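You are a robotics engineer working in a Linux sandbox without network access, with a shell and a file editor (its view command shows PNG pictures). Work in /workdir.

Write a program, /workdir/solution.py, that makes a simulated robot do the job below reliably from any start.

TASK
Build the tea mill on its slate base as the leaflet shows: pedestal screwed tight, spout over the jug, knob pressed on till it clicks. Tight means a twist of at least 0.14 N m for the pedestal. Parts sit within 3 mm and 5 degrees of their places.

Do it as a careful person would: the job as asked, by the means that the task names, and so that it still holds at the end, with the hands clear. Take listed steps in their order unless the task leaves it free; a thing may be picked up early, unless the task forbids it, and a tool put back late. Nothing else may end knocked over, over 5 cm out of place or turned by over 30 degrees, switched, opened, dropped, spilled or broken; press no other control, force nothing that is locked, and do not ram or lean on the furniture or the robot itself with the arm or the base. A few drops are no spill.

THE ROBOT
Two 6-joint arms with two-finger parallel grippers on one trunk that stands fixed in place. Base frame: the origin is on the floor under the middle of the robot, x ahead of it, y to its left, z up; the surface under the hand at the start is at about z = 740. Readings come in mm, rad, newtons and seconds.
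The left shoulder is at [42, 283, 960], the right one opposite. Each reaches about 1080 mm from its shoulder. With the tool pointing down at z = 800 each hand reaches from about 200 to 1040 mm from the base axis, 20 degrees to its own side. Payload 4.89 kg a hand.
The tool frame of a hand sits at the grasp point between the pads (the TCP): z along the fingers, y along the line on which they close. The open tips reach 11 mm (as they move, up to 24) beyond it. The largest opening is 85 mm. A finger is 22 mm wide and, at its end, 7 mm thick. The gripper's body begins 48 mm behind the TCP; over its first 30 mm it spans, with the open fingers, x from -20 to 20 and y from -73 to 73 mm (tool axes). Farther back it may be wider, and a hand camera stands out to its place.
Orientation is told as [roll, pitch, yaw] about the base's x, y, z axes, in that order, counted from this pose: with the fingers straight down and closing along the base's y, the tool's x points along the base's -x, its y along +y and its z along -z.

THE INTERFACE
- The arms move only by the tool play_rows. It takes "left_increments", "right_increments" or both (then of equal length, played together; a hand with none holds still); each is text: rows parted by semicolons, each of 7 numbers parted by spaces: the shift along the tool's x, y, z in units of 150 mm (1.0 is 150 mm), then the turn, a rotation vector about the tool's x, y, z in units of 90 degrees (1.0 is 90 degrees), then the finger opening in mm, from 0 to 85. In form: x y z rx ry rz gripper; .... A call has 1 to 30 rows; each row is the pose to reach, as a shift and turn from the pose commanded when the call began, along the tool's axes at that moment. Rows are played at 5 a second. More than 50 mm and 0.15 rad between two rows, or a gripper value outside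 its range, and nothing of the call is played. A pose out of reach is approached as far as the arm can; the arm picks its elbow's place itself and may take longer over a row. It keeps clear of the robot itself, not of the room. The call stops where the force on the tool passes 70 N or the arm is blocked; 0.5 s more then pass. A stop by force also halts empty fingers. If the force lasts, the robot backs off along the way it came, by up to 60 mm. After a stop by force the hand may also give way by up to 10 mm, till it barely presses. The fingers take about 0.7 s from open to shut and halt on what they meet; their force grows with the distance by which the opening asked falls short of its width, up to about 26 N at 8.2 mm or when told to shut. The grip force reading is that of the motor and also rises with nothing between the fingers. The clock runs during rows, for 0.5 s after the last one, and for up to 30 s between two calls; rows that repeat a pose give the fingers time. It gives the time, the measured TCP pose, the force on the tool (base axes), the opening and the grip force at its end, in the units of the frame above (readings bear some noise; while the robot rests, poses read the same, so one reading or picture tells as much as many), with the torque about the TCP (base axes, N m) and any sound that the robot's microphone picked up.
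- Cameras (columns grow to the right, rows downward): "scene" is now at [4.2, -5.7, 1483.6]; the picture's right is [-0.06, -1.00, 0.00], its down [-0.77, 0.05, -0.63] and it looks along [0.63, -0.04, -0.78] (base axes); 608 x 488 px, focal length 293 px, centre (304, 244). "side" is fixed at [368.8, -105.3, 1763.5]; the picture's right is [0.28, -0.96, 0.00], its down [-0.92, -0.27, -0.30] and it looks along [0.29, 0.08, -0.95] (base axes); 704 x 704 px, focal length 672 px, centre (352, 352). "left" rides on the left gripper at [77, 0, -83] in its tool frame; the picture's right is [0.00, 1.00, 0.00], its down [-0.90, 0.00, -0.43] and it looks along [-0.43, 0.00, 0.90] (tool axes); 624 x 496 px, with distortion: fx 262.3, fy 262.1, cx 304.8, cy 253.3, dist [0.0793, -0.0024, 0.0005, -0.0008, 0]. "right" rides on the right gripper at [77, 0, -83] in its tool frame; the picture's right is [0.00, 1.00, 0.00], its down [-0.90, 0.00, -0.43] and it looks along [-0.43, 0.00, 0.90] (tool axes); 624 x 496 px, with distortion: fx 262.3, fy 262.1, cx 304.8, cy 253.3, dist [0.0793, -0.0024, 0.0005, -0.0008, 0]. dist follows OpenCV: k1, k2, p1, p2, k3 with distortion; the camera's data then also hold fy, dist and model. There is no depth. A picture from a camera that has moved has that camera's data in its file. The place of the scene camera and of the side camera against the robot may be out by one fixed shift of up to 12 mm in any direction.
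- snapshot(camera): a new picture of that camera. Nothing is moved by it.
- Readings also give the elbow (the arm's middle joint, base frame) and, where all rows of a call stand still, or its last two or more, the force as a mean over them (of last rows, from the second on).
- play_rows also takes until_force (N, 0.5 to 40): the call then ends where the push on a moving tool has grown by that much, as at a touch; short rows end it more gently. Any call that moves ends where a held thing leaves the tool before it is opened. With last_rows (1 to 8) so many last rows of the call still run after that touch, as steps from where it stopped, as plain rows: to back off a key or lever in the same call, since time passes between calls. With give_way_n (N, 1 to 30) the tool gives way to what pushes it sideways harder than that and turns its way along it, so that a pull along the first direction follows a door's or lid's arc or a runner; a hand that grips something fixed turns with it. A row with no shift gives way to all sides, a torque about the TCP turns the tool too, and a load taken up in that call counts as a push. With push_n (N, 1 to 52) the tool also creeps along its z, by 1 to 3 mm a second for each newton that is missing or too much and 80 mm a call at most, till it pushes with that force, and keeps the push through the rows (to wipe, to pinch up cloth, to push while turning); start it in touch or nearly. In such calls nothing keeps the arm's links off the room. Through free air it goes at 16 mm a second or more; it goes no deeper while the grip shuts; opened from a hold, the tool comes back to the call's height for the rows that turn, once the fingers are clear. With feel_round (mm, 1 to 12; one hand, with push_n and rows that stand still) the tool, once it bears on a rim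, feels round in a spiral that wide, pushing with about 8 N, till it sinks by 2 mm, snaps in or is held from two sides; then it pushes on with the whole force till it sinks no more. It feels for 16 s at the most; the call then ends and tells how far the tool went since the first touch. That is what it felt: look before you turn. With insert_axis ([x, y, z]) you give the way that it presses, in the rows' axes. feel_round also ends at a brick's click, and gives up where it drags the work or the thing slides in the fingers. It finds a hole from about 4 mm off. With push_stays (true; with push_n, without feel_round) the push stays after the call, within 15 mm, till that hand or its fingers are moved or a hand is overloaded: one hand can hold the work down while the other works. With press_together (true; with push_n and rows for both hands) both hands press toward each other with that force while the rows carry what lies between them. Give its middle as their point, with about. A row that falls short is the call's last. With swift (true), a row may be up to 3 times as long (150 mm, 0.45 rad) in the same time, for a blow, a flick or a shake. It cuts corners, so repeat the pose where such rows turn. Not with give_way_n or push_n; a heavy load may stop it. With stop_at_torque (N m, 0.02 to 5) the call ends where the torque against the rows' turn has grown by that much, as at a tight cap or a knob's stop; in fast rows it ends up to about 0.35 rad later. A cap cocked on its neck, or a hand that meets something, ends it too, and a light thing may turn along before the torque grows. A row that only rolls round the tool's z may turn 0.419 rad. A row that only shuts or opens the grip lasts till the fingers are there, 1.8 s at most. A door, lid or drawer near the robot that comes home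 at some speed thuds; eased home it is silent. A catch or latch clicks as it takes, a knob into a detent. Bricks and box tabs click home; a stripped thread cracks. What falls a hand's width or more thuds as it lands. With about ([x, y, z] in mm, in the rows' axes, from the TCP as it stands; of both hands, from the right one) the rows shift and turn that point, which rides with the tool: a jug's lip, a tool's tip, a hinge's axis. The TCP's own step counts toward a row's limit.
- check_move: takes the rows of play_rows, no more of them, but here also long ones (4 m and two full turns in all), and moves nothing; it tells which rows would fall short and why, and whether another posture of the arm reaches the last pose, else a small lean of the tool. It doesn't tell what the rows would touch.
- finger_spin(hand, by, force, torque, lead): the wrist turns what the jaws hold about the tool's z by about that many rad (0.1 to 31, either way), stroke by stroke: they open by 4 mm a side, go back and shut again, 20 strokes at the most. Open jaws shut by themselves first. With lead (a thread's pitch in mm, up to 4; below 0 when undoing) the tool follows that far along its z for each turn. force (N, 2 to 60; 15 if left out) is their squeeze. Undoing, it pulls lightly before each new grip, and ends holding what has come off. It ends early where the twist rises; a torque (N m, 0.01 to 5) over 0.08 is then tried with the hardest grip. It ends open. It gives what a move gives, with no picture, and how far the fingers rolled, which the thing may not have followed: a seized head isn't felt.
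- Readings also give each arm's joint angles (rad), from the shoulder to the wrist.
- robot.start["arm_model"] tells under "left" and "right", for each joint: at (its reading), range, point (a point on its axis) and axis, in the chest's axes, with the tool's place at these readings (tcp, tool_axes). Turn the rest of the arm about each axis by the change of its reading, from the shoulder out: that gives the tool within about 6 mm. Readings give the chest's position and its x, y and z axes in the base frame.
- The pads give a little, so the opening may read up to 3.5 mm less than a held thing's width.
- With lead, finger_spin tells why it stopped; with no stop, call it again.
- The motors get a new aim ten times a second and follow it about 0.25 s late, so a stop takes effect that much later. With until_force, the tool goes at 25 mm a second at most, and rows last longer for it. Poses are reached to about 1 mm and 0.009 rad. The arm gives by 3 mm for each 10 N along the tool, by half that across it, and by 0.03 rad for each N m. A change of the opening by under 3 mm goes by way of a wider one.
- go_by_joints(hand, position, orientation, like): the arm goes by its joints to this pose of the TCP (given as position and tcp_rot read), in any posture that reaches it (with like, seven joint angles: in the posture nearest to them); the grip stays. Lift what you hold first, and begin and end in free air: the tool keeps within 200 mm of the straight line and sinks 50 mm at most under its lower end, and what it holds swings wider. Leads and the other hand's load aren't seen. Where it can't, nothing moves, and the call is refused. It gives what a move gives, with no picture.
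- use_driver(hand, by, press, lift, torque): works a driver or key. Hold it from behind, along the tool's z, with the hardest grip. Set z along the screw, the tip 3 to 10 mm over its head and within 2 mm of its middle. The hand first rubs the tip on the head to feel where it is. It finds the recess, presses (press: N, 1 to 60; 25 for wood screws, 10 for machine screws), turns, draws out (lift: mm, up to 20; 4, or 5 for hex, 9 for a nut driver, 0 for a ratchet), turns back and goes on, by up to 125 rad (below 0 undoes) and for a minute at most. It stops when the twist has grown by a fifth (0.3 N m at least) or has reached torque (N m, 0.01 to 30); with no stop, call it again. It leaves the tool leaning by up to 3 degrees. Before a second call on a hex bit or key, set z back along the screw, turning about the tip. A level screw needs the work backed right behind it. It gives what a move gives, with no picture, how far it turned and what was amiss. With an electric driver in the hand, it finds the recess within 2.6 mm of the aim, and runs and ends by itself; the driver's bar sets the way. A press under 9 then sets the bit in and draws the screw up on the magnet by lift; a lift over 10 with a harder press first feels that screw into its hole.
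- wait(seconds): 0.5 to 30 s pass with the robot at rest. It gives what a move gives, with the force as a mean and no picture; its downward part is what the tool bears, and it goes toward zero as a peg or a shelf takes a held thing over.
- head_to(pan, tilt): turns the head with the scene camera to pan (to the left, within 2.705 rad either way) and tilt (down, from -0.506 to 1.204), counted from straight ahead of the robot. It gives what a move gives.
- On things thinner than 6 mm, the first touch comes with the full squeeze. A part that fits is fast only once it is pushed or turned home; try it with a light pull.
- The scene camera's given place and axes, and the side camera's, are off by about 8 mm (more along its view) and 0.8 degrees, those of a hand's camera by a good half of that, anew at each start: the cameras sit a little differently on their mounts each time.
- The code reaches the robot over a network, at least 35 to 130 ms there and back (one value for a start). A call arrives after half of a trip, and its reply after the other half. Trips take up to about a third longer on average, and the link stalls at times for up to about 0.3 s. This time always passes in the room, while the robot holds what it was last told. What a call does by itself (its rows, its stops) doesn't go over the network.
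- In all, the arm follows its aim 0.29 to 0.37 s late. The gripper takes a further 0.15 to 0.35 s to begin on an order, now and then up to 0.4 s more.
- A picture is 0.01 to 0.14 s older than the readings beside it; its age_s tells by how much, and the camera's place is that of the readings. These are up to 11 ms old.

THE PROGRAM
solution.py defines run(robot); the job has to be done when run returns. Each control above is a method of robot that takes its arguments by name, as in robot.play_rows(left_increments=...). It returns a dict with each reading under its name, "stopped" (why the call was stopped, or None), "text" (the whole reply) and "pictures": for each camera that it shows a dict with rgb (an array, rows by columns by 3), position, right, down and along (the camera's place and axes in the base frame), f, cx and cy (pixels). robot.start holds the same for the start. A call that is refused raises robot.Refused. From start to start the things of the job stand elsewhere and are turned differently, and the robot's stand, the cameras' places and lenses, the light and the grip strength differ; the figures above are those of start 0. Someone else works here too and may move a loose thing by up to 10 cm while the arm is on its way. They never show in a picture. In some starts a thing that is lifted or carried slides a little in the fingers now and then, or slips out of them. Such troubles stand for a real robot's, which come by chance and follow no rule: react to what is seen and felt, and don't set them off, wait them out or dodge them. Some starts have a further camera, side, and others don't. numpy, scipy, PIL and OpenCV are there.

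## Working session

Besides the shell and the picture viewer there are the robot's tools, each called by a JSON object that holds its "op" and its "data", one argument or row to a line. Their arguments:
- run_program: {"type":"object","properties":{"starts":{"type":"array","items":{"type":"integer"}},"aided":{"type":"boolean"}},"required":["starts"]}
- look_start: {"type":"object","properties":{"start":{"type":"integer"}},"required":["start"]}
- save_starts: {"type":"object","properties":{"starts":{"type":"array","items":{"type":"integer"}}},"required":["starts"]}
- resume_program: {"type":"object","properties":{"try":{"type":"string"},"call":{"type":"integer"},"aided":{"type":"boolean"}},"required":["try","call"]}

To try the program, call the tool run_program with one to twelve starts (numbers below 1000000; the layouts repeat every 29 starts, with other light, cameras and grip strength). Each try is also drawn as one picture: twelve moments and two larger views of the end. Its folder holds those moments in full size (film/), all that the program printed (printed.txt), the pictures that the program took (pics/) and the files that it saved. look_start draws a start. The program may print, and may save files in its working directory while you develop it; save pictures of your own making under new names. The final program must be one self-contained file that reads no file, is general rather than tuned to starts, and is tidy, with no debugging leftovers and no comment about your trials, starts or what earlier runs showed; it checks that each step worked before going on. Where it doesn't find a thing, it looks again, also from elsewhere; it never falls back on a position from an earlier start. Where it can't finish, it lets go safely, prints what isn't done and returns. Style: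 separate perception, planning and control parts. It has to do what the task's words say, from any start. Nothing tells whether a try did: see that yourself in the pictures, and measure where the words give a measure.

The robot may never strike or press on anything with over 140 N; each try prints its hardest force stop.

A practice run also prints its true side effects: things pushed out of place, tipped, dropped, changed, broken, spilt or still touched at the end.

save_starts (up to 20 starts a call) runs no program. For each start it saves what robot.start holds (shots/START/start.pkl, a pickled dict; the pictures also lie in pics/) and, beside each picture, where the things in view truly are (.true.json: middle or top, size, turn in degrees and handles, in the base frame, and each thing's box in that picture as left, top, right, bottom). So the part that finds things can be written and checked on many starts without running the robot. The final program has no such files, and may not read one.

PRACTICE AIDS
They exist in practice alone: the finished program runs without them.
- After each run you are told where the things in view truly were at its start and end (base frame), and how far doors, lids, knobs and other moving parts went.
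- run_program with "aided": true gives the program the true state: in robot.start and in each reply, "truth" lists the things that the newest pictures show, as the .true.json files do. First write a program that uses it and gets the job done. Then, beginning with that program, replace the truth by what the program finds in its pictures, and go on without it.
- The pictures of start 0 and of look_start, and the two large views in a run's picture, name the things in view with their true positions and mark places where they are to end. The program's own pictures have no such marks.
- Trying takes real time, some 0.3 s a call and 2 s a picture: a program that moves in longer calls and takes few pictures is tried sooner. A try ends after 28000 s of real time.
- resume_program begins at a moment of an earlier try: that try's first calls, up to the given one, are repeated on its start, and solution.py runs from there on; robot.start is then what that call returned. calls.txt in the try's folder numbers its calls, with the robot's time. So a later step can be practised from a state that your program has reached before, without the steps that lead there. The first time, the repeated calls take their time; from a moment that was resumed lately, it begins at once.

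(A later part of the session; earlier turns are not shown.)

```bash
cd /workdir && cat src/f_plan.py
```

```text
# =============================================================================
# Planning: the arm's reach, clearances, routes, grasps and places
# =============================================================================

CAMERA_BOX = np.array([(20.0, -26.0, -125.0), (102.0, 26.0, -68.0)])
LINK_RADIUS = 58.0
ROW_SHIFT, ROW_TURN = 40.0, 0.13
TRAVEL_HEIGHT = 88.0               # of the lowest point over the table: above any loose part
LEAN_CAMERA_UP, LEAN_CAMERA_DOWN = 1.06, 0.52
HOVER = 22.0                       # between the hand or its load and what it is about to meet


class Trouble(Exception):
    """A step did not go as meant; it may be tried again."""


class Stuck(Exception):
    """A step can't be done."""


class Arm:
    """The kinematics of one arm."""

    def __init__(self, start, side):
        model = start["arm_model"][side]
        chest = Pose(np.array(start["chest position"], float), np.array(start["chest axes"], float).T)
        moving = norm(np.array(model["axis"])) > 0.5
        self._home, self._limits = np.array(model["at"])[moving], np.array(model["range"])[moving]
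        self._points = chest.outward(np.array(model["point"])[moving])
        self._axes = unit(np.array(model["axis"])[moving] @ chest.axes.T)
        self._tool = chest @ Pose(np.array(model["tcp"], float), np.array(model["tool_axes"], float).T)
        self._roll_sign = np.sign(self._axes[5] @ self._tool.axis)
        self._pointed = lru_cache(maxsize=4096)(self._point)
        self.shoulder = self._points[0]

    def _forward(self, joints):
        """The tool's pose, and a point on each joint's axis with that axis."""
        carried, points, axes = Pose(), [], []
        for point, axis, angle in zip(self._points, self._axes, joints - self._home):
            points.append(carried.outward(point))
            axes.append(carried.axes @ axis)
            rotation = turn(axis * angle)
            carried = carried @ Pose(point - rotation @ point, rotation)
        return carried @ self._tool, np.array(points), np.array(axes)

    def _point(self, origin, direction):
        """Joint angles that put the tool here, pointing this way, in the arm's usual posture."""
        joints, direction = self._home.copy(), unit(direction)
        for _ in range(25):
            tool, points, axes = self._forward(joints)
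            error = np.r_[origin - tool.origin, 300 * turn_vector(swing(tool.axis, direction))]
            if norm(error) < 1:
                return joints
            rates = np.c_[np.cross(axes, tool.origin - points),
                          300 * (axes - np.outer(axes @ tool.axis, tool.axis))][:5]
            step = np.linalg.solve(rates @ rates.T + 100 * np.eye(5), rates @ error)
            joints[:5] += step * min(1, 0.4 / np.abs(step).max())
        return None

    def joints(self, pose):
        """The joint angles for a pose of the tool, or None where it is out of reach."""
        joints = self._pointed(tuple(pose.origin.round()), tuple(pose.axis.round(2)))
        if joints is None:
            return None
        tool, _, axes = self._forward(joints)
        return np.r_[joints[:5], wrap(joints[5] + turn_vector(pose.axes @ tool.axes.T) @ axes[5])]

    def slack(self, pose):
        """How far the joints are from their limits and the wrist from lining up; below 0 out of reach."""
        joints = self.joints(pose)
        if joints is None:
            return -1.0
        margins = np.minimum(joints - self._limits[:, 0], self._limits[:, 1] - joints)
        return min(*margins[:5], 3 * margins[5], abs(np.sin(joints[4])) - 0.3)

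    def links(self, pose):
        """Points along the forearm and the wrist."""
        _, points, axes = self._forward(self.joints(pose))
        wrist = points[5] + axes[5] * ((points[4] - points[5]) @ axes[5])
        bends = [*points[2:5], wrist, (wrist + points[5]) / 2]
        return np.concatenate([np.linspace(a, b, 2 + int(norm(b - a) / 45)) for a, b in zip(bends, bends[1:])])

    def roll_between(self, start, goal):
        """The tool's turn about its own axis that the last joint makes between two poses."""
        ends = self.joints(start), self.joints(goal)
        return 0.0 if ends[0] is None or ends[1] is None else (ends[1][5] - ends[0][5]) * self._roll_sign

    def glide(self, start, goal, step=ROW_SHIFT):
        """Poses a row apart along a straight line, turning the way round that the wrist can."""
        lean = turn_vector(swing(start.axis, goal.axis))
        roll = turn_vector((turn(lean) @ start.axes).T @ goal.axes)[2]
        roll += 2 * np.pi * np.round((self.roll_between(start, goal) - roll) / (2 * np.pi))
        shift = goal.origin - start.origin
        count = int(np.ceil(max(norm(shift) / step, np.hypot(norm(lean), roll) / ROW_TURN, 1e-3)))
        return [Pose(start.origin + shift * share, turn(lean * share) @ start.axes @ turn(UP * roll * share))
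                for share in np.arange(1, count + 1) / count]


def overhead(arm, x, y):
    """A pose high over the table, with y counted toward the arm's own side."""
    return Pose(np.array([x, y * np.sign(arm.shoulder[1]), TABLE_HEIGHT + 270]), tool_axes(0))


def parking(arm):
    return overhead(arm, 340, 400)


def scanning(arm, offset):
    """Poses from which the camera sees the arm's half of the table."""
    return [overhead(arm, x - offset / 2, y - offset)
            for x, y in ((570, 390), (720, 390), (720, 130), (570, 130), (420, 130), (420, 390))]


def hand_boxes(gap, load=None, sweep=0.0):
    """Boxes in the tool's frame round the hand and its load, drawn out backward by `sweep`."""
    boxes = [*gripper_boxes(gap), CAMERA_BOX]
    if load:
        boxes.append([load.points.min(0), load.points.max(0)])
    return np.array(boxes) - [UP * sweep, UP * 0]


def lowest_point(pose, boxes):
    return pose.origin[2] + (boxes * pose.axes[2]).min(1).sum(1).min()


def distance_to_boxes(points, boxes):
    """For each point the distance to the nearest box; below 0 inside one."""
    outside = np.maximum(boxes[:, 0] - points[:, None], points[:, None] - boxes[:, 1])
    return (norm(np.maximum(outside, 0)) + np.minimum(outside.max(-1), 0)).min(1)


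def backed_off(pose, distance):
    return pose.shifted(-pose.axis * distance)


@dataclass(frozen=True)
class Grasp:
    """A pose of the tool at a part, the openings before and at the grip, and the way in."""
    pose: Pose
    opening: float
    width: float
    depth: float
    cost: float = 0.0

    @property
    def hover(self):
        return backed_off(self.pose, self.depth + HOVER)


class Planner:
    """Chooses poses and routes for one arm among the things of a scene."""
    FAR = 60.0

    def __init__(self, scene, arm):
        self.scene, self.arm = scene, arm

    def clearances(self, pose, boxes, but=()):
        """Distances of the hand from the table and from each thing, and of the arm from anything."""
        links = self.arm.links(pose)
        gaps = [lowest_point(pose, boxes) - self.scene.table, links[:, 2].min() - LINK_RADIUS - self.scene.table,
                distance_to_boxes(links, self.scene.shelf[None]).min() - LINK_RADIUS]
        for thing in self.scene.solids(*but):
            if distance_to_boxes(pose.inward(thing.middle[None]), boxes)[0] < thing.reach + self.FAR:
                gaps.append(distance_to_boxes(pose.inward(thing.points), boxes).min())
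            if norm(links - thing.middle).min() < thing.reach + LINK_RADIUS + self.FAR:
                gaps.append(norm(thing.points[::3, None] - links).min() - LINK_RADIUS)
        return np.array(gaps)

    def risk(self, pose, boxes, but=(), slack=0.2):
        """A cost for coming near things; 100 or more where the pose can't be taken."""
        if self.arm.slack(pose) < slack:
            return np.inf
        gaps = self.clearances(pose, boxes, but)
        clutter = distance_to_boxes(pose.inward(self.scene.clutter), boxes).min(initial=self.FAR)
        return float(np.exp(-gaps.clip(-15) / 6).sum() + 100 * (gaps < -0.5).sum() + np.exp(-max(clutter, 0) / 15))

    def effort(self, start, goal):
        return 0.03 * abs(self.arm.roll_between(start, goal))

    def _routes(self, start, goal, boxes):
        """Lists of corners from start to goal, the plainest and lowest first."""
        def raised(pose, extra):
            return pose.shifted(UP * max(self.scene.table + TRAVEL_HEIGHT + hang + extra - pose.origin[2], 0))

        if norm((goal.origin - start.origin)[:2]) < 90:
            yield [start, goal]
        hang = max(pose.origin[2] - lowest_point(pose, boxes) for pose in (start, goal))
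        low = raised(start, 0), raised(goal, 0)
        line = self.arm.glide(*low)
        halfway = line[(len(line) - 1) // 2]
        for extra in (0, 40, 85, 130, 180):
            ends = raised(start, extra), raised(goal, extra)
            yield [start, *ends, goal]
            yield [start, low[0], raised(halfway, extra), low[1], goal]
            for near in (650, 520):
                bends = [pose.shifted([min(near - pose.origin[0], 0), 0, 0]) for pose in ends]
                yield [start, ends[0], *bends, ends[1], goal]

    def route(self, start, goal, gap, load=None):
        """Poses a row apart that lead the hand and its load clear of everything, pausing at corners."""
        boxes = hand_boxes(gap, load)
        ends = [(pose, self.clearances(pose, boxes).min(), self.arm.slack(pose))
                for pose in (start, goal) if self.arm.joints(pose) is not None]

        def passable(pose):
            wanted = min([20.0] + [min(0.6 * room, room - 1) + 0.1 * norm((pose.origin - end.origin)[:2])
                                   for end, room, _ in ends])
            return (self.arm.slack(pose) > min([0.05] + [slack - 0.03 for _, _, slack in ends])
                    and self.clearances(pose, boxes).min() > wanted)

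        for corners in self._routes(start, goal, boxes):
            legs = [self.arm.glide(a, b) for a, b in zip(corners, corners[1:]) if norm(a.twist_to(b)) > 1e-3]
            if all(passable(pose) for leg in legs for pose in leg):
                return [pose for leg in legs for pose in (*leg, leg[-1])] or [goal]
        raise Trouble("there is no clear way for the arm")

    def viewpoint(self, start, target, rise, gap, load=None, eyes=(), but=()):
        """A pose above a target that shows it well, and from another side than the given eyes."""
        boxes, options = hand_boxes(gap, load), []
        upright = swing(start.axes @ load.pose.axis, UP) @ start.axes if load else tool_axes(0)
        for lead, share in ((55, 1), (75, 1)) if load else ((0, 1), (40, 1), (80, 1), (0, 0.7), (-60, 0.7)):
            for yaw in circle(16):
                axes = turn(UP * yaw) @ upright
                pose = Pose(target + UP * rise * share - axes[:, 0] * lead, axes)
                pose = pose.shifted(UP * max(self.scene.table + TRAVEL_HEIGHT - lowest_point(pose, boxes), 0))
                eye = pose.outward(CAMERA_IN_TOOL)
                hidden = any(thing.hides(target[None], eye)[0] for thing in self.scene.standing(*but))
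                alike = sum(np.exp(-(norm(eye - other) / 75) ** 2) for other in eyes)
                flaws = 0.002 * abs(lead) + 2 * (1 - share) + 2 * hidden + 1.5 * alike
                options.append((self.effort(start, pose) + flaws, pose))
        best = (100, None)
        for cost, pose in sorted(options, key=lambda option: option[0]):
            if cost < best[0]:
                best = min(best, (cost + 12 * self.risk(pose, boxes), pose), key=lambda option: option[0])
        if best[1] is None:
            raise Trouble("there is no pose from which to look")
        return best[1]

    def views_of_slate(self, gap):
        """Close views of the slate from several sides and slants, as calibration needs them."""
        boxes, side = hand_boxes(gap), np.sign(self.arm.shoulder[1])
        sight, poses = unit([-0.24, 0, 0.97]), []
        for yaw, pitch, distance in ((1.5, 0.25, 180), (0, 0.2, 170), (0, -0.25, 200), (-1.5, 0, 190)):
            axes = tool_axes(side * yaw, pitch)
            pose = Pose(self.scene.slate.middle - axes @ (CAMERA_IN_TOOL + sight * distance), axes)
            pose = pose.shifted(UP * max(self.scene.table + TRAVEL_HEIGHT + 8 - lowest_point(pose, boxes), 0))
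            poses += [pose] if self.risk(pose, boxes) < 1 else []
        return poses

    def _grasps_of_standing(self, part, thing):
        """Grasps along the part's axis, from above."""
        reach = Pose(UP * (part.tips + fingertip(part.width)))
        for yaw in circle(24):
            pose = thing.pose @ reach @ Pose(axes=tool_axes(yaw))
            cost = 0.0
            if part.shape is DISH:
                cost = 0.05 * (1 + np.cos(yaw))
                held = pose.inverse() @ thing.pose
                if part.base in self.scene.built and self.arm.slack(self.scene.seat(part) @ held.inverse()) < 0.3:
                    cost += 5
            yield pose, part.width, thing.shape.body.height - part.tips, cost

    def _grasps_of_lying(self, part, thing):
        """Grasps across the part's waist, leaning toward its top so that it can be turned upright."""
        height, width = part.waist
        across = norm(thing.pose.axis[:2]) > 0.2
        way = np.arctan2(thing.pose.axis[1], thing.pose.axis[0])
        for skew in (0, 0.08, -0.08, 0.17, -0.17) if across else circle(12):
            toward = heading(way + skew)
            for lean, side in ((LEAN_CAMERA_DOWN, 1), (0.35, 1), (0.18, 1), (0, 1), (LEAN_CAMERA_UP, -1), (0.8, -1)):
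                axis = -(UP * np.cos(lean) + toward * np.sin(lean))
                first = side * (toward * np.cos(lean) - UP * np.sin(lean))
                axes = np.stack([first, np.cross(axis, first), axis], 1)
                left = max(thing.pose.tilt - lean - (LEAN_CAMERA_UP if side > 0 else LEAN_CAMERA_DOWN), 0)
                for bite in (13, 9, 5, 2):
                    pose = Pose(thing.pose.outward(UP * height) + axis * (bite - fingertip(width)), axes)
                    depth = fingertip(width) - pose.inward(thing.points)[:, 2].min()
                    yield pose, width, depth, 2 * left + abs(skew) * across + 0.5 * (side < 0) + 2.5 / bite

    def grasp(self, part, start):
        """The best grasp of a loose part; its cost is 100 or more if there is none."""
        thing = self.scene.loose[part]
        kinds = self._grasps_of_standing if thing.pose.tilt < LEANING else self._grasps_of_lying
        options = [Grasp(pose, min(width + room, 85), width, depth, cost + narrow + self.effort(start, pose))
                   for pose, width, depth, cost in kinds(part, thing) for room, narrow in ((18, 0), (10, 0.25))]
        best = replace(options[0], cost=np.inf)
        for grasp in sorted(options, key=lambda grasp: grasp.cost):
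            if grasp.cost < best.cost and self.arm.slack(grasp.hover) > 0.15:
                boxes = np.concatenate([hand_boxes(gap, sweep=grasp.depth + HOVER)
                                        for gap in (grasp.opening, grasp.width)])
                cost = grasp.cost + self.risk(grasp.pose, boxes, [part])
                best = replace(grasp, cost=cost) if cost < best.cost else best
        return best

    def reaches(self, place):
        """Whether the hand, pointing down, can work at this place and look at it."""
        return all(max(self.arm.slack(Pose(place + UP * rise, tool_axes(yaw))) for yaw in (0, 1.5)) > 0.25
                   for rise in (40, 150))

    def seating(self, part, held, gap, start):
        """The tool's pose with the held part on its seat, or None if the hand can't put it there."""
        boxes, seat = hand_boxes(gap, sweep=60), self.scene.seat(part)
        yaws = (seat.inverse() @ start @ held.pose).yaw + circle(24) if held.shape.round else [0]
        poses = [seat @ level_pose(yaw=yaw) @ held.pose.inverse() for yaw in yaws]
        costs = [self.risk(pose, boxes, [part.base], 0.12) + self.effort(start, pose)
                 + (np.inf if self.arm.slack(pose.shifted(UP * (part.entry + HOVER))) < 0.12 else 0)
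                 + (0.3 * (3 - self.arm.slack(pose)) if part.fastening == "screw" else 0) for pose in poses]
        pose = poses[np.argmin(costs)]
        return pose if min(costs) < 100 and pose.axis[2] < -np.cos(0.3) else None

    def resting(self, held, gap, start, suits):
        """The tool's pose with the held part as upright as can be on a free spot that `suits`."""
        tilt = turn_vector(swing(-UP, held.pose.axis))
        limit = LEAN_CAMERA_UP if held.pose.axis[0] > 0 else LEAN_CAMERA_DOWN
        upright = swing(turn(tilt * min(1, (limit + 0.06) / max(norm(tilt), 1e-6))) @ -UP, UP)
        crowd = np.concatenate([thing.points[::5, :2] for thing in self.scene.solids()])
        spots = self.scene.bare_spots
        spots = spots[cKDTree(crowd).query(spots)[0] > held.shape.body.radius + 35]
        detours = (norm(spots - start.origin[:2]) + 0.7 * norm(spots - self.scene.slate.middle[:2])) / 400
        boxes, options = hand_boxes(gap, sweep=70), []
        for detour, spot in sorted(zip(detours, map(tuple, spots)))[::3]:
            for yaw in circle(16) if len(options) < 50 and suits(np.r_[spot, self.scene.table]) else ():
                axes = turn(UP * yaw) @ upright
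                foot = np.r_[(axes @ held.middle)[:2], (held.points @ axes[2]).min()]
                pose = Pose(np.r_[spot, self.scene.table] - foot, axes)
                risk = self.risk(pose, boxes)
                if risk < 100 and min(map(self.arm.slack, (backed_off(pose, 70), pose.shifted(UP * 130)))) > 0.2:
                    sideways = 1 - abs(np.sin(self.arm.joints(pose)[4]))
                    options.append((detour + self.effort(start, pose) + 6 * risk + 2 * sideways, pose))
        if not options:
            raise Trouble("there is no free spot to set the part down")
        return min(options, key=lambda option: option[0])[1]

    def spout_pinch(self, dish, start):
        """A grasp astride of where the spout should be: shut, the fingers push it there."""
        seat, width = self.scene.seat(dish), 13.0
        opening = min(width + 20 + 130 * self.scene.misfit(dish, self.scene.built[dish])[2], 80)
        boxes = np.concatenate([hand_boxes(gap, sweep=HOVER) for gap in (opening, width)])
        pinches = []
        for lean in (0.15, 0.3, 0.45):
            for yaw in (0, np.pi):
                axes = turn([0, lean, 0]) @ tool_axes(yaw)
                pose = seat @ Pose([57, 0, 14] - axes[:, 2] * fingertip(width), axes)
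                cost = self.risk(pose, boxes, [dish]) + self.effort(start, pose) + lean
                pinches.append(Grasp(pose, opening, width, 10, cost))
        return min(pinches, key=lambda pinch: pinch.cost)
```

```bash
cd /workdir && cat src/e_scene.py src/g_control.py
```

```text
# =============================================================================
# Perception: what is known of the table and the things on it
# =============================================================================

TABLE_HEIGHT = 740.0
TABLE_AREA = (np.array([180.0, -800.0]), np.array([1100.0, 720.0]))
CLUTTER_HEIGHT = 130.0
# A wall shelf overhangs the table's right end: its box, with y counted from the table's left edge.
SHELF = np.array([(100.0, -1600.0, 1215.0), (1200.0, -1230.0, 2000.0)])
LEANING = 0.6                      # a part tilted by more than this counts as lying


class Scene:
    """The table, the slate with the parts `built` on it, and the parts that lie `loose`."""

    def __init__(self):
        self.table = TABLE_HEIGHT
        self.slate = self.leaflet = self.boss = None
        self.boards, self.loose, self.built = [], {}, {}
        self.last_seen = {}
        self.shelf = SHELF + [0, 640, 0]
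        self.clutter = np.zeros((0, 3))
        self.bare_spots = np.zeros((0, 2))
        self._open_cells = None

    def floor(self, places):
        """The height of the table, or of the slab that lies on it, at places (x, y)."""
        height = np.full(np.shape(places)[:-1], self.table)
        points = np.concatenate([places, height[..., None]], -1)
        for slab in (*self.boards, self.slate):
            corner = slab.shape.body.high
            height[(np.abs(slab.pose.inward(points)[..., :2]) < corner[:2]).all(-1)] = self.table + corner[2]
        return height

    def standing(self, *but):
        """The things that may hide others, but for the given parts."""
        parts = [thing for part, thing in (*self.loose.items(), *self.built.items()) if part not in but]
        return [thing for thing in (self.leaflet, self.boss, *parts) if thing]

    def solids(self, *but):
        return [self.slate, *self.boards, *self.standing(*but)]

    def seat(self, part):
        """Where a part belongs: level on the part below it, turned as the slate is."""
        base = self.built[part.base] if part.base else self.slate
        frame = level_pose(*base.pose.origin, self.slate.pose.yaw)
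        return frame @ level_pose(*part.seat)

    def misfit(self, part, thing):
        """How far a thing is from a part's seat: sideways, upward, and by what angle."""
        step = self.seat(part).inverse() @ thing.pose
        return float(norm(step.origin[:2])), float(step.origin[2]), max(step.tilt, abs(step.yaw) * (part.shape is DISH))

    def on_thread(self, part):
        """Whether a loose part has been started on its stud."""
        aside, above, _ = self.misfit(part, self.loose[part])
        return part.fastening == "screw" and aside < 3 and above < 4

    def note_built(self, part, thing):
        """Take a part as fitted; it is level and at its seat's height."""
        self.loose.pop(part, None)
        self.built[part] = thing.at(level_pose(*thing.pose.origin[:2], self.seat(part).origin[2], thing.pose.yaw))

    def lose(self, part, place):
        self.loose.pop(part, None)
        self.built.pop(part, None)
        self.last_seen[part] = np.array(place, float)

    def rule_out(self, place):
        """Take note that the table isn't bare here."""
        self.bare_spots = self.bare_spots[norm(self.bare_spots - place[:2]) > 70]

    def lay_out(self, pictures):
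        """Find the slate, the boards and the leaflet in views of the whole table; tells if the slate is there."""
        self.slate = find_slate(SLATE, pictures, TABLE_AREA, self.table)
        self.boards = find_boards(pictures, TABLE_AREA, self.table)
        self.leaflet = find_leaflet(pictures, TABLE_AREA, self.table)
        return self.slate is not None

    def calibrate(self, cameras, slates, pictures):
        """Calibrate on sightings of the slate, the newest last, and on the boards in views of the whole table."""
        self.table, things = calibrate(cameras, slates + [(board, pictures) for board in self.boards], self.table)
        self.slate, *self.boards = things[len(slates) - 1:]
        if self.leaflet:
            lowered = self.leaflet.pose.shifted(UP * (self.table - self.leaflet.pose.origin[2]))
            self.leaflet = fit(self.leaflet.at(lowered), pictures, SLIDING)

    def map_table(self, pictures):
        """Find the table's edge, its clutter and its bare spots in views of the whole table."""
        seen = ColourMap(pictures, TABLE_AREA, self.floor, obstacles=self.standing(*PARTS))
        top = table_cells(seen)
        self.shelf = np.minimum(self.shelf, SHELF + [0, seen.cells[top][:, 1].max() + TABLE_MARGIN, 0])
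        foreign = (seen.share("table", "wood")[0] < 0.5) & (seen.floor < self.table + 4)
        foreign = ndimage.binary_opening(foreign, np.ones((27, 27)))
        self._open_cells = top & ~ndimage.binary_dilation(foreign, iterations=2)
        rim = seen.cells[top & foreign & ~ndimage.binary_erosion(foreign)][::2]
        rim = np.c_[rim, np.full(len(rim), self.table)]
        if self.leaflet:
            rim = rim[(np.abs(self.leaflet.pose.inward(rim)[:, :2] - [190, 0]) > [220, 300]).any(1)]
        self.clutter = np.concatenate([rim + UP * height for height in np.linspace(10, CLUTTER_HEIGHT, 6)])
        self.bare_spots = seen.cells[ndimage.distance_transform_edt(self._open_cells) * CELL > 50][::23]

    def search(self, parts, pictures, area=TABLE_AREA):
        """Look for parts in an area of the table: the larger ones first, and once more for any missed."""
        seen = ColourMap(pictures, area, self.floor, LEVELS, self.standing(*PARTS)[:1] + list(self.built.values()))
        index = np.round((seen.cells - TABLE_AREA[0]) / CELL).astype(int).transpose(2, 0, 1)
        allowed = ndimage.map_coordinates(self._open_cells, index, order=0)
        for part in parts:
            self.loose.pop(part, None)
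        parts = sorted(parts, key=lambda part: -len(part.shape.surface[0]) * part.shape.body.radius)
        for part in parts * min(len(parts), 2):
            thing = part not in self.loose and find_part(part.shape, seen, allowed, pictures, self.standing())
            if thing:
                self._note_loose(part, thing, showing(thing, pictures))
        self.boss = self.boss or find_boss(self.boards, pictures, self.standing())

    def _note_loose(self, part, thing, pictures):
        """Keep a freely fitted part, set level on the floor if that is how it stands."""
        body, obstacles = thing.shape.body, self.standing(part)
        if thing.shape is RING and thing.pose.tilt > np.pi / 2:
            thing = thing.at(thing.pose @ Pose(UP * body.height, turn([np.pi, 0, 0])))
        if thing.pose.tilt < (0.08 if body.radius > 15 else 0.25):
            level = Pose(thing.middle - UP * body.height / 2, swing(thing.pose.axis, UP) @ thing.pose.axes)
            thing = fit(thing.at(level), pictures, LEVEL, NARROW, obstacles)
            heights = self.table + np.array([0, BOARD_TOP, SLATE_TOP]) - thing.pose.origin[2]
            drop = heights[np.abs(heights).argmin()]
            if abs(drop) < 2:
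                thing = fit(thing.at(thing.pose.shifted(UP * drop)), pictures, SLIDING, NARROW, obstacles)
        self.loose[part] = thing
        self.last_seen.pop(part, None)

    def refit(self, part, pictures):
        """Fit a loose part anew in close views; tells whether all of them show it there."""
        obstacles = self.standing(part)
        thing = shaken(fit(self.loose[part], pictures, FREE, WIDE, obstacles), pictures, obstacles)
        if min(judged(thing, [picture], obstacles).quality for picture in pictures) < 0.7 * LIKELY:
            return False
        if thing.quality < LIKELY:
            return False
        self._note_loose(part, thing, pictures)
        return True

    def notice_moves(self, pictures, *but):
        """Forget the loose parts whose places these pictures show to be empty."""
        for part, thing in list(self.loose.items()):
            obstacles = self.standing(part)
            views = [picture for picture in pictures if picture.shows(thing.points[::9], obstacles).mean() > 0.9]
            if part not in but and views and colour_likeness(thing, views[-1:], obstacles) < 0.45:
                self.lose(part, thing.middle)

    def track_slate(self, pictures):
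        """Follow the slate with all that is built on it; tells whether these pictures show it."""
        build = joined(self.slate, self.built.values())
        obstacles = self.standing(*self.built)
        found = fit(build, pictures, SLIDING, WIDE, obstacles)
        if min(judged(found, [picture], obstacles).support for picture in pictures) < LIKELY:
            found = find_slate(build.shape, pictures, square(build.pose.origin, 300), self.table)
            if not found or judged(found, pictures[-1:], obstacles).support < LIKELY:
                return False
        motion = found.pose @ build.pose.inverse()
        self.slate = self.slate.at(found.pose)
        self.built = {part: thing.at(motion @ thing.pose) for part, thing in self.built.items()}
        return True

    def refit_built(self, part, pictures):
        """Fit a built part's place and turn anew; gives it as these pictures show it."""
        thing = fit(self.built[part], pictures, (2, 2, 1e-2, 1e-4, 1e-4, 0.2), WIDE, self.standing(part))
        if thing.support > LIKELY:
            self.built[part] = thing
        return thing

    def check_seated(self, part, pictures):
        """Fit a part that was let go on its seat, and take it as built if it sits right."""
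        obstacles = self.standing(part)
        thing = shaken(fit(self.loose[part], pictures, FREE, WIDE, obstacles), pictures, obstacles)
        aside, above, angle = self.misfit(part, thing)
        if thing.quality < 0.8 * LIKELY:
            self.lose(part, thing.middle)
        elif aside < 2.6 and abs(above) < 1.8 and angle < 0.05 + 0.8 / part.shape.body.radius:
            self.note_built(part, thing)
        else:
            self.loose[part] = thing
        return part in self.built


def in_hand(held, picture):
    """Where a held part is in the tool's frame now, or None if the picture doesn't show it."""
    expected = held.at(picture.tool @ held.pose)
    seen = shaken(fit(expected, [picture], (4, 4, 4, 0.1, 0.1, 0.2), WIDE), [picture])
    if seen.quality < 0.8 * LIKELY:
        return None
    slid = norm(seen.middle - expected.middle) > 2.0 or seen.pose.axis @ expected.pose.axis < np.cos(0.06)
    if not slid:
        across = (seen.middle - expected.middle) @ expected.pose.axes * [1, 1, 0]
        start = expected.at(expected.pose @ level_pose(*across, (expected.pose.inverse() @ seen.pose).yaw))
        seen = fit(start, [picture], (2, 2, 0.15, 0.008, 0.008, 0.2), NARROW)
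    return seen.at(picture.tool.inverse() @ seen.pose)


# =============================================================================
# Control: moving a hand, gripping, touching and turning
# =============================================================================

ROW_UNITS = np.array([150.0] * 3 + [np.pi / 2] * 3)
CALL_ROWS, CALL_TURN = 30, 2.6
WIDEST = 85.0
TOUCH = 4.0
THREAD_PITCH = 1.25
TIGHT = 0.2                        # N m, with a margin over the 0.14 that is asked


class Dropped(Trouble):
    """The held part has left the fingers."""


class Hand:
    """One arm with its gripper and its camera. What it holds is `held`, in the tool's frame.

    Rows are counted from the measured pose, so each call makes up for the error of the last.
    """

    def __init__(self, robot, side, scene):
        self.robot, self.side = robot, side
        self.arm = Arm(robot.start, side)
        self.planner = Planner(scene, self.arm)
        self.camera = Camera()
        self.held = None
        self.sounds = []
        self._read(robot.start)
        self._opening = self._grip_width = min(self.gap, WIDEST)

    def _read(self, reply):
        roll, pitch, yaw = reply[f"{self.side}_tcp_rot"]
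        self.pose = Pose(np.array(reply[f"{self.side}_position"], float), tool_axes(yaw, pitch, roll))
        self.gap = float(reply[f"{self.side}_finger_gap"])
        self.sounds += [line for line in reply.get("text", "").splitlines() if line.startswith("heard")]

    def _call(self, control, **arguments):
        """Use one of the robot's controls; gives why it stopped, or an empty text."""
        try:
            reply = getattr(self.robot, control)(**arguments)
        except self.robot.Refused as refusal:
            raise Trouble(f"the robot refused a move: {refusal}") from refusal
        self._read(reply)
        stop = reply["stopped"] or ""
        if self.held and ("left the tool" in stop or self.gap < self._grip_width / 2):
            self.held = None
            raise Dropped("it slipped out of the fingers")
        return stop

    def _play(self, poses, **options):
        rows = [np.r_[self.pose.twist_to(pose) / ROW_UNITS, self._opening] for pose in poses]
        text = "; ".join(" ".join(f"{value:.5f}" for value in row) for row in rows)
        return self._call("play_rows", **{f"{self.side}_increments": text}, **options)

    def heard(self, sound):
        return any(sound in line for line in self.sounds)

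    @property
    def load(self):
        """What the hand holds, in the base frame."""
        return self.held and self.held.at(self.pose @ self.held.pose)

    def follow(self, poses):
        """Go through poses that lie a row apart, in free air."""
        while poses:
            poses = self.arm.glide(self.pose, poses[0], 46)[:-1] + poses
            near = [norm(self.pose.twist_to(pose)[3:]) < CALL_TURN for pose in poses[:CALL_ROWS]] + [False]
            rows, poses = poses[:near.index(False)], poses[near.index(False):]
            stop = self._play(rows)
            error = self.pose.twist_to(rows[-1])
            if stop or norm(error[:3]) > 20 or norm(error[3:]) > 0.1:
                raise Trouble(f"the arm didn't get there: {stop or 'it fell short'}")

    def glide(self, goal, step=ROW_SHIFT):
        self.follow([*self.arm.glide(self.pose, goal, step), goal])

    def travel(self, goal, opening=None):
        """Go to a pose by a clear route; empty fingers take the given opening on the way."""
        poses = self.planner.route(self.pose, goal, max(self.gap, opening or 0), self.held)
        self._opening = opening or self._opening
        self.follow(poses)

    def settle(self, goal):
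        """Make up for what the last move missed."""
        for _ in range(4):
            error = self.pose.twist_to(goal)
            if norm(error * [1, 1, 0.4, 50, 50, 25]) < 0.55:
                return
            if self._play([self.pose.twisted(0.8 * error)]):
                raise Trouble("the hand met something")

    def advance(self, goal, step, force=TOUCH):
        """Go straight toward a pose till the tool touches something."""
        step = max(step, norm(goal.origin - self.pose.origin) / CALL_ROWS)
        self._play(self.arm.glide(self.pose, goal, step), until_force=force)

    def withdraw(self, distance):
        self.glide(backed_off(self.pose, distance), 10)

    def press(self, force, **options):
        self._play([self.pose] * 4, push_n=force, **options)

    def open(self, opening):
        """Let go; gives what was held, in the base frame."""
        load, self.held, self._opening = self.load, None, min(opening, WIDEST)
        self._play([self.pose])
        return load

    def grip(self, thing, width):
        """Shut the fingers on a thing, which they draw into their middle."""
        self._opening = 0.0
        self._play([self.pose])
        if abs(self.gap - width) > 4.5:
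            raise Trouble("the fingers didn't shut on it")
        held = thing.at(self.pose.inverse() @ thing.pose)
        axes = swing(held.pose.axis, unit(held.pose.axis * [1, 0, 1])) @ held.pose.axes
        self.held = held.at(Pose(held.middle * [1, 0, 1] - axes[:, 2] * held.shape.body.height / 2, axes))
        self._grip_width = self.gap

    def spin(self, angle):
        """Turn what lies between the fingers along its thread; tells whether it came tight."""
        self.held = None
        stop = self._call("finger_spin", hand=self.side, by=angle, force=20, torque=TIGHT,
                          lead=np.sign(angle) * THREAD_PITCH)
        self._opening = min(self.gap, WIDEST)
        return "rose to the torque" in stop

    def picture(self):
        """Take a picture; it also tells how a held part sits in the fingers now."""
        shot = self.robot.snapshot(camera=self.side)["pictures"][self.side]
        picture = Picture(shot, self.camera, self.pose, self.gap)
        if self.held:
            self.held = in_hand(self.held, picture) or self.held
            picture.held = self.load
        return picture
```

```bash
cd /workdir && cat src/c_fit.py
```

```text
# =============================================================================
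# Perception: pictures, and fitting shapes to their edges
# =============================================================================

CAMERA_IN_TOOL = np.array([76.8, 0.0, -83.4])

# Colours as log(red / green), log(blue / green) and log brightness, each less
# that of the table top: (colour, weight, middle, spread).
TINTS = (
    ("table", 1.0, (0.00, 0.00, -0.10), (0.022, 0.020, 0.35)),
    ("slate", 1.0, (0.10, 0.10, -0.25), (0.020, 0.020, 0.30)),
    ("wood", 1.0, (0.34, -0.26, 0.22), (0.026, 0.032, 0.28)),
    ("cork", 0.5, (0.38, -0.34, 0.22), (0.020, 0.020, 0.25)),
    ("blue", 1.0, (-0.33, 0.51, 0.00), (0.130, 0.090, 0.45)),
    ("clay", 0.2, (0.53, -0.06, 0.14), (0.055, 0.035, 0.25)),
    ("clay", 0.5, (0.65, -0.22, -0.46), (0.085, 0.070, 0.30)),
    ("clay", 0.3, (0.62, -0.11, 0.05), (0.040, 0.035, 0.25)),
    ("brown", 0.2, (0.53, -0.30, -0.93), (0.045, 0.075, 0.33)),
    ("brown", 0.6, (0.43, -0.14, -0.64), (0.065, 0.050, 0.47)),
    ("glaze", 0.2, (0.29, -0.12, -0.10), (0.070, 0.040, 0.30)),
    ("glaze", 0.8, (0.21, -0.08, 0.10), (0.038, 0.030, 0.32)),
    ("grey", 0.5, (0.13, 0.05, -0.19), (0.028, 0.032, 0.45)),
    ("grey", 0.5, (0.16, 0.02, 0.54), (0.032, 0.032, 0.35)),
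)
MISTAKEN_FOR = {"clay": ("brown",), "brown": ("clay",), "glaze": ("grey",), "grey": ("glaze", "slate"),
                "wood": ("cork",), "cork": ("wood",), "slate": ("grey",)}
KINSHIP = np.array([[1.0 if seen == colour else 0.4 * (seen in MISTAKEN_FOR.get(colour, ()))
                     for seen in COLOURS] for colour in COLOURS], np.float32)


def fingertip(gap):
    """How far the fingertips reach beyond the TCP at this opening."""
    return float(np.interp(gap, [0, 20, 40, 58, 70, 85], [24.0, 23.9, 22.4, 19.4, 16.2, 10.8]))


def gripper_boxes(gap):
    """The gripper as boxes (low corner, high corner) in the tool frame."""
    tip, inner = fingertip(gap), gap / 2
    finger = np.array([[(-11, inner, tip - 38), (11, inner + 7.5, tip)],
                       [(-9, inner, tip - 40), (9, inner + 14, tip - 8)],
                       [(-19, inner + 2, tip - 58), (19, inner + 26, tip - 36)],
                       [(-20, min(inner, 14), -80), (20, 52 + gap / 4, tip - 54)]])
    mirrored = finger * [1, -1, 1]
    palm = [[(-34, -38, -142), (34, 38, -50)]]
    return np.concatenate([finger, np.sort(mirrored, 1), palm])


def sample(image, pixels):
    """Image values at pixel places of the form (rows, columns, 2)."""
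    pixels = pixels.astype(np.float32)
    return cv2.remap(image, pixels[..., 0], pixels[..., 1], cv2.INTER_LINEAR, borderMode=cv2.BORDER_REPLICATE)


def tints_of(rgb):
    red, green, blue = np.log(cv2.GaussianBlur(rgb.astype(np.float32), (0, 0), 0.8) + 8).transpose(2, 0, 1)
    return np.stack([red - green, blue - green, (red + green + blue) / 3], -1)


class Camera:
    """What is learnt about a hand camera: the error of its mount, and how it renders the table."""

    def __init__(self):
        self.error = np.zeros(6)
        self.table_tint = np.zeros(3, np.float32)

    def balance(self, pictures):
        """Take the commonest tint of views over the whole table as the table's."""
        tints = np.concatenate([tints_of(picture.rgb)[:picture.size[1] // 2:3, ::3].reshape(-1, 3)
                                for picture in pictures])
        counts, reds, blues = np.histogram2d(*tints[:, :2].T, 100, [(-0.5, 0.0), (-0.25, 0.25)])
        red, blue = np.unravel_index(ndimage.gaussian_filter(counts, 2).argmax(), counts.shape)
        table = tints[norm(tints[:, :2] - [reds[red], blues[blue]]) < 0.03]
        self.table_tint = np.median(table, 0)


class Picture:
    """One picture of a hand camera, with the tool's pose and what it held."""

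    def __init__(self, shot, camera, tool, gap, held=None):
        self.rgb = np.asarray(shot["rgb"])
        self.camera, self.tool, self.held = camera, tool, held
        self.focal = np.array([shot["f"], shot.get("fy", shot["f"])], float)
        self.centre = np.array([shot["cx"], shot["cy"]], float)
        self.distortion = np.array(shot.get("dist", np.zeros(5)), float)
        self.size = np.array(self.rgb.shape[1::-1])
        told = np.stack([shot["right"], shot["down"], shot["along"]], 1)
        self.nominal = Pose(tool.outward(CAMERA_IN_TOOL), Rotation.from_matrix(told).as_matrix())
        self.boxes = gripper_boxes(gap)

    @property
    def pose(self):
        return self.nominal.twisted(self.camera.error)

    @cached_property
    def tone(self):
        return cv2.GaussianBlur(np.log(self.rgb.astype(np.float32) + 30), (0, 0), 0.6)

    @cached_property
    def colours(self):
        """For each pixel, how likely each of COLOURS is."""
        tints = tints_of(self.rgb) - self.camera.table_tint
        odds = np.zeros((*tints.shape[:2], len(COLOURS)), np.float32)
        for colour, weight, middle, spread in TINTS:
            distance = np.square((tints - np.float32(middle)) / np.float32(spread)) @ np.ones(3, np.float32)
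            odds[..., COLOURS.index(colour)] += weight / np.prod(spread) * (1 + distance / 8) ** -5.5
        return odds / odds.sum(-1, keepdims=True)

    def project(self, points):
        """Pixel places of points; those behind or far beside the view land outside."""
        local = self.pose.inward(points).astype(points.dtype)
        depth = np.maximum(local[..., 2], 1e-3)
        x, y = (local[..., 0] / depth).clip(-2.5, 2.5), (local[..., 1] / depth).clip(-2.5, 2.5)
        k1, k2, p1, p2, k3 = self.distortion.tolist()
        r2 = x * x + y * y
        radial = 1 + r2 * (k1 + r2 * (k2 + r2 * k3))
        bent = np.stack([x * radial + 2 * p1 * x * y + p2 * (r2 + 2 * x * x),
                         y * radial + p1 * (r2 + 2 * y * y) + 2 * p2 * x * y], -1)
        return bent * self.focal + self.centre

    def frames(self, pixels, margin=4):
        return ((pixels > margin) & (pixels < self.size - 1 - margin)).all(-1)

    def shows(self, points, obstacles=()):
        """Which points are in the picture and hidden neither by the hand nor by an obstacle."""
        eye = self.pose.origin
        shown = self.frames(self.project(points))
        shown[shown] = ~crosses_boxes(self.tool.inward(points[shown]), self.tool.inward(eye), self.boxes)
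        for thing in (*obstacles, *([self.held] if self.held else [])):
            shown[shown] = ~thing.hides(points[shown], eye)
        return shown

    def free_pixels(self, obstacles):
        """Mask of the pixels that show neither the hand nor one of the obstacles."""
        mask = np.ones(self.rgb.shape[:2], np.float32)
        corners = np.array(np.meshgrid(*[np.linspace(0, 1, 4)] * 3)).reshape(3, -1).T
        clouds = [self.tool.outward(low + corners * (high - low)) for low, high in self.boxes]
        clouds += [thing.points for thing in (*obstacles, *([self.held] if self.held else []))]
        for cloud in clouds:
            cloud = cloud[self.pose.inward(cloud)[:, 2] > 5]
            if len(cloud):
                cv2.fillConvexPoly(mask, cv2.convexHull(self.project(cloud).astype(np.int32)), 0)
        return cv2.erode(mask, np.ones((5, 5), np.uint8), borderType=cv2.BORDER_CONSTANT, borderValue=0)


def visible_edges(thing, picture, obstacles=()):
    """A thing's edge points in view: places, pixels, pixel normals, pixels per mm of shift."""
    points, tangents = thing.shape.edges(thing.pose.inward(picture.pose.origin))
    points, tangents = thing.pose.outward(points), tangents @ thing.pose.axes.T
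    shown = picture.shows(points, obstacles)
    points, tangents = points[shown], tangents[shown]
    nudged = picture.project(points[:, None] + np.r_[np.zeros((1, 3)), 0.1 * np.eye(3)])
    pixels, slopes = nudged[:, 0], (nudged[:, 1:] - nudged[:, :1]) / 0.1
    normals = unit(np.einsum("ni,nij->nj", tangents, slopes))[:, ::-1] * [1, -1]
    return points, pixels, normals, np.einsum("nij,nj->ni", slopes, normals)


def find_edges(picture, pixels, normals, blur):
    """Offset along each normal of the likeliest edge within about `blur` pixels, and its clarity."""
    step = 0.5
    reach = np.ceil((2.2 * blur + 1) / step)
    offsets = np.arange(-reach - 1, reach + 2) * step
    beside = normals[:, ::-1] * [1, -1]
    line = pixels[:, None] + normals[:, None] * offsets[:, None]
    tones = sum(sample(picture.tone, line + shift * beside[:, None]) for shift in (-1, 0, 1)) / 3
    change = (tones[:, 2:] - tones[:, :-2]) / (2 * step)
    grey = change.mean(-1, keepdims=True)
    strength = np.sqrt(grey[..., 0] ** 2 + 2.0 * ((change - grey) ** 2).sum(-1))
    left, middle, right = strength[:, :-2], strength[:, 1:-1], strength[:, 2:]
    peak = (middle > left) & (middle >= right)
    place = offsets[2:-2] + 0.5 * step * (left - right) / np.where(peak, left - 2 * middle + right, -1)
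    clarity = np.where(peak, middle ** 2 / (middle ** 2 + 0.04 ** 2), 0)
    best = (clarity * np.exp(-0.5 * (place / blur) ** 2)).argmax(1)
    rows = np.arange(len(pixels))
    return place[rows, best], clarity[rows, best]


@dataclass
class EdgeMatches:
    """Edge points of a model against the edges found near them in one picture."""
    points: np.ndarray
    slopes: np.ndarray
    offsets: np.ndarray
    clarity: np.ndarray

    def weights(self, blur):
        return self.clarity / (1 + (self.offsets / (0.7 * blur)) ** 2) / EDGE_NOISE ** 2

    def rates(self, frame):
        """Change of the points' pixel offsets for a twist of this frame that carries them."""
        return np.c_[self.slopes @ frame.axes, np.cross(self.points - frame.origin, self.slopes) @ frame.axes]

    @property
    def hits(self):
        return np.minimum(2 * self.clarity, 1) * np.exp(-0.5 * (self.offsets / 0.8) ** 2)


def match_edges(thing, picture, blur, obstacles=()):
    """Match a thing's edges; at close range in coarser units than pixels, as no shape is that exact."""
    points, pixels, normals, slopes = visible_edges(thing, picture, obstacles)
    if not len(points):
        return EdgeMatches(points, slopes, np.zeros(0), np.zeros(0))
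    scale = max(1.0, 0.6 * np.median(norm(slopes)))
    offsets, clarity = find_edges(picture, pixels, normals, blur * scale)
    return EdgeMatches(points, slopes / scale, offsets / scale, clarity)


def colour_likeness(thing, pictures, obstacles=()):
    """The share of a thing's visible surface that has its colours in the pictures."""
    _, normals, colours = thing.shape.surface
    pick = slice(None, None, 1 + len(colours) // 700)
    points, normals, colours = thing.points[pick], normals[pick] @ thing.pose.axes.T, colours[pick]
    agreed, total = 0.0, 1.0
    for picture in pictures:
        area = (unit(picture.pose.origin - points) * normals).sum(1)
        seen = area > 0.15
        seen[seen] = picture.shows(points[seen], (thing, *obstacles))
        column, row = np.round(picture.project(points[seen])).astype(int).T
        agreed += area[seen] @ (picture.colours[row, column] * KINSHIP[colours[seen]]).sum(1)
        total += area[seen].sum()
    return float(agreed / total)


def judged(thing, pictures, obstacles=()):
    """The thing with its support and likeness in these pictures."""
    hits = np.concatenate([match_edges(thing, picture, 1, obstacles).hits for picture in pictures])
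    return replace(thing, edges=len(hits), support=float(hits.sum() / (len(hits) + 5)),
                   likeness=colour_likeness(thing, pictures, obstacles))


EDGE_NOISE = 1.5
FREE = (20, 20, 20, 0.5, 0.5, 0.5)
LEVEL = (20, 20, 20, 1e-4, 1e-4, 0.5)
SLIDING = (20, 20, 1e-2, 1e-4, 1e-4, 0.5)
ROUGH, WIDE, NARROW = (8, 8, 6, 4, 4, 3, 2, 2, 1.4, 1, 1), (4, 4, 3, 3, 2, 2, 1.4, 1, 1), (2, 2, 1.4, 1, 1)


def fit(thing, pictures, spread=FREE, blurs=WIDE, obstacles=()):
    """Move a thing till its edges lie on the pictures' edges.

    `spread` tells how far it may stray from its given pose, along and about
    its own axes; `blurs` how far off the edges are sought, round by round.
    """
    prior = thing.pose
    stiffness = np.diag(1 / np.array(spread, float) ** 2)
    if thing.shape.round:
        stiffness[5, 5] = 1e8
    for blur in blurs:
        normal, pull = stiffness.copy(), stiffness @ thing.pose.twist_to(prior)
        for picture in pictures:
            match = match_edges(thing, picture, blur, obstacles)
            rates = match.rates(thing.pose)
            weighted = rates.T * match.weights(blur)
            normal += weighted @ rates
            pull += weighted @ match.offsets
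        thing = thing.at(thing.pose.twisted(np.linalg.solve(normal, pull)))
    return judged(thing, pictures, obstacles)


def calibrate(cameras, sightings, table):
    """Fit the cameras' mounts, the table's height and things that lie flat on it, all together.

    Each sighting is a thing and the pictures that show it. Gives the height and the things.
    """
    things, start = [thing for thing, _ in sightings], table
    first_camera = 1 + 3 * len(things)
    spread = np.r_[3, np.tile((30, 30, 0.5), len(things)), np.tile((5, 5, 10, 0.012, 0.012, 0.012), len(cameras))]
    stiffness = np.diag(1 / spread ** 2)
    for blur in ROUGH + (1,):
        normal = stiffness.copy()
        pull = -stiffness @ np.concatenate([[table - start], np.zeros(3 * len(things)), *(c.error for c in cameras)])
        for index, (thing, (_, pictures)) in enumerate(zip(things, sightings)):
            for picture in pictures:
                match = match_edges(thing, picture, blur)
                rates = np.c_[match.rates(thing.pose)[:, [2, 0, 1, 5]], -match.rates(picture.pose)]
                columns = np.r_[0, 1 + 3 * index + np.arange(3),
                                first_camera + 6 * cameras.index(picture.camera) + np.arange(6)]
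                weighted = rates.T * match.weights(blur)
                normal[np.ix_(columns, columns)] += weighted @ rates
                pull[columns] += weighted @ match.offsets
        steps = np.linalg.solve(normal, pull)
        table += steps[0]
        things = [thing.at(thing.pose @ level_pose(x, y, steps[0], yaw))
                  for thing, (x, y, yaw) in zip(things, steps[1:first_camera].reshape(-1, 3))]
        for camera, step in zip(cameras, steps[first_camera:].reshape(-1, 6)):
            camera.error = camera.error + step
    return table, things
```

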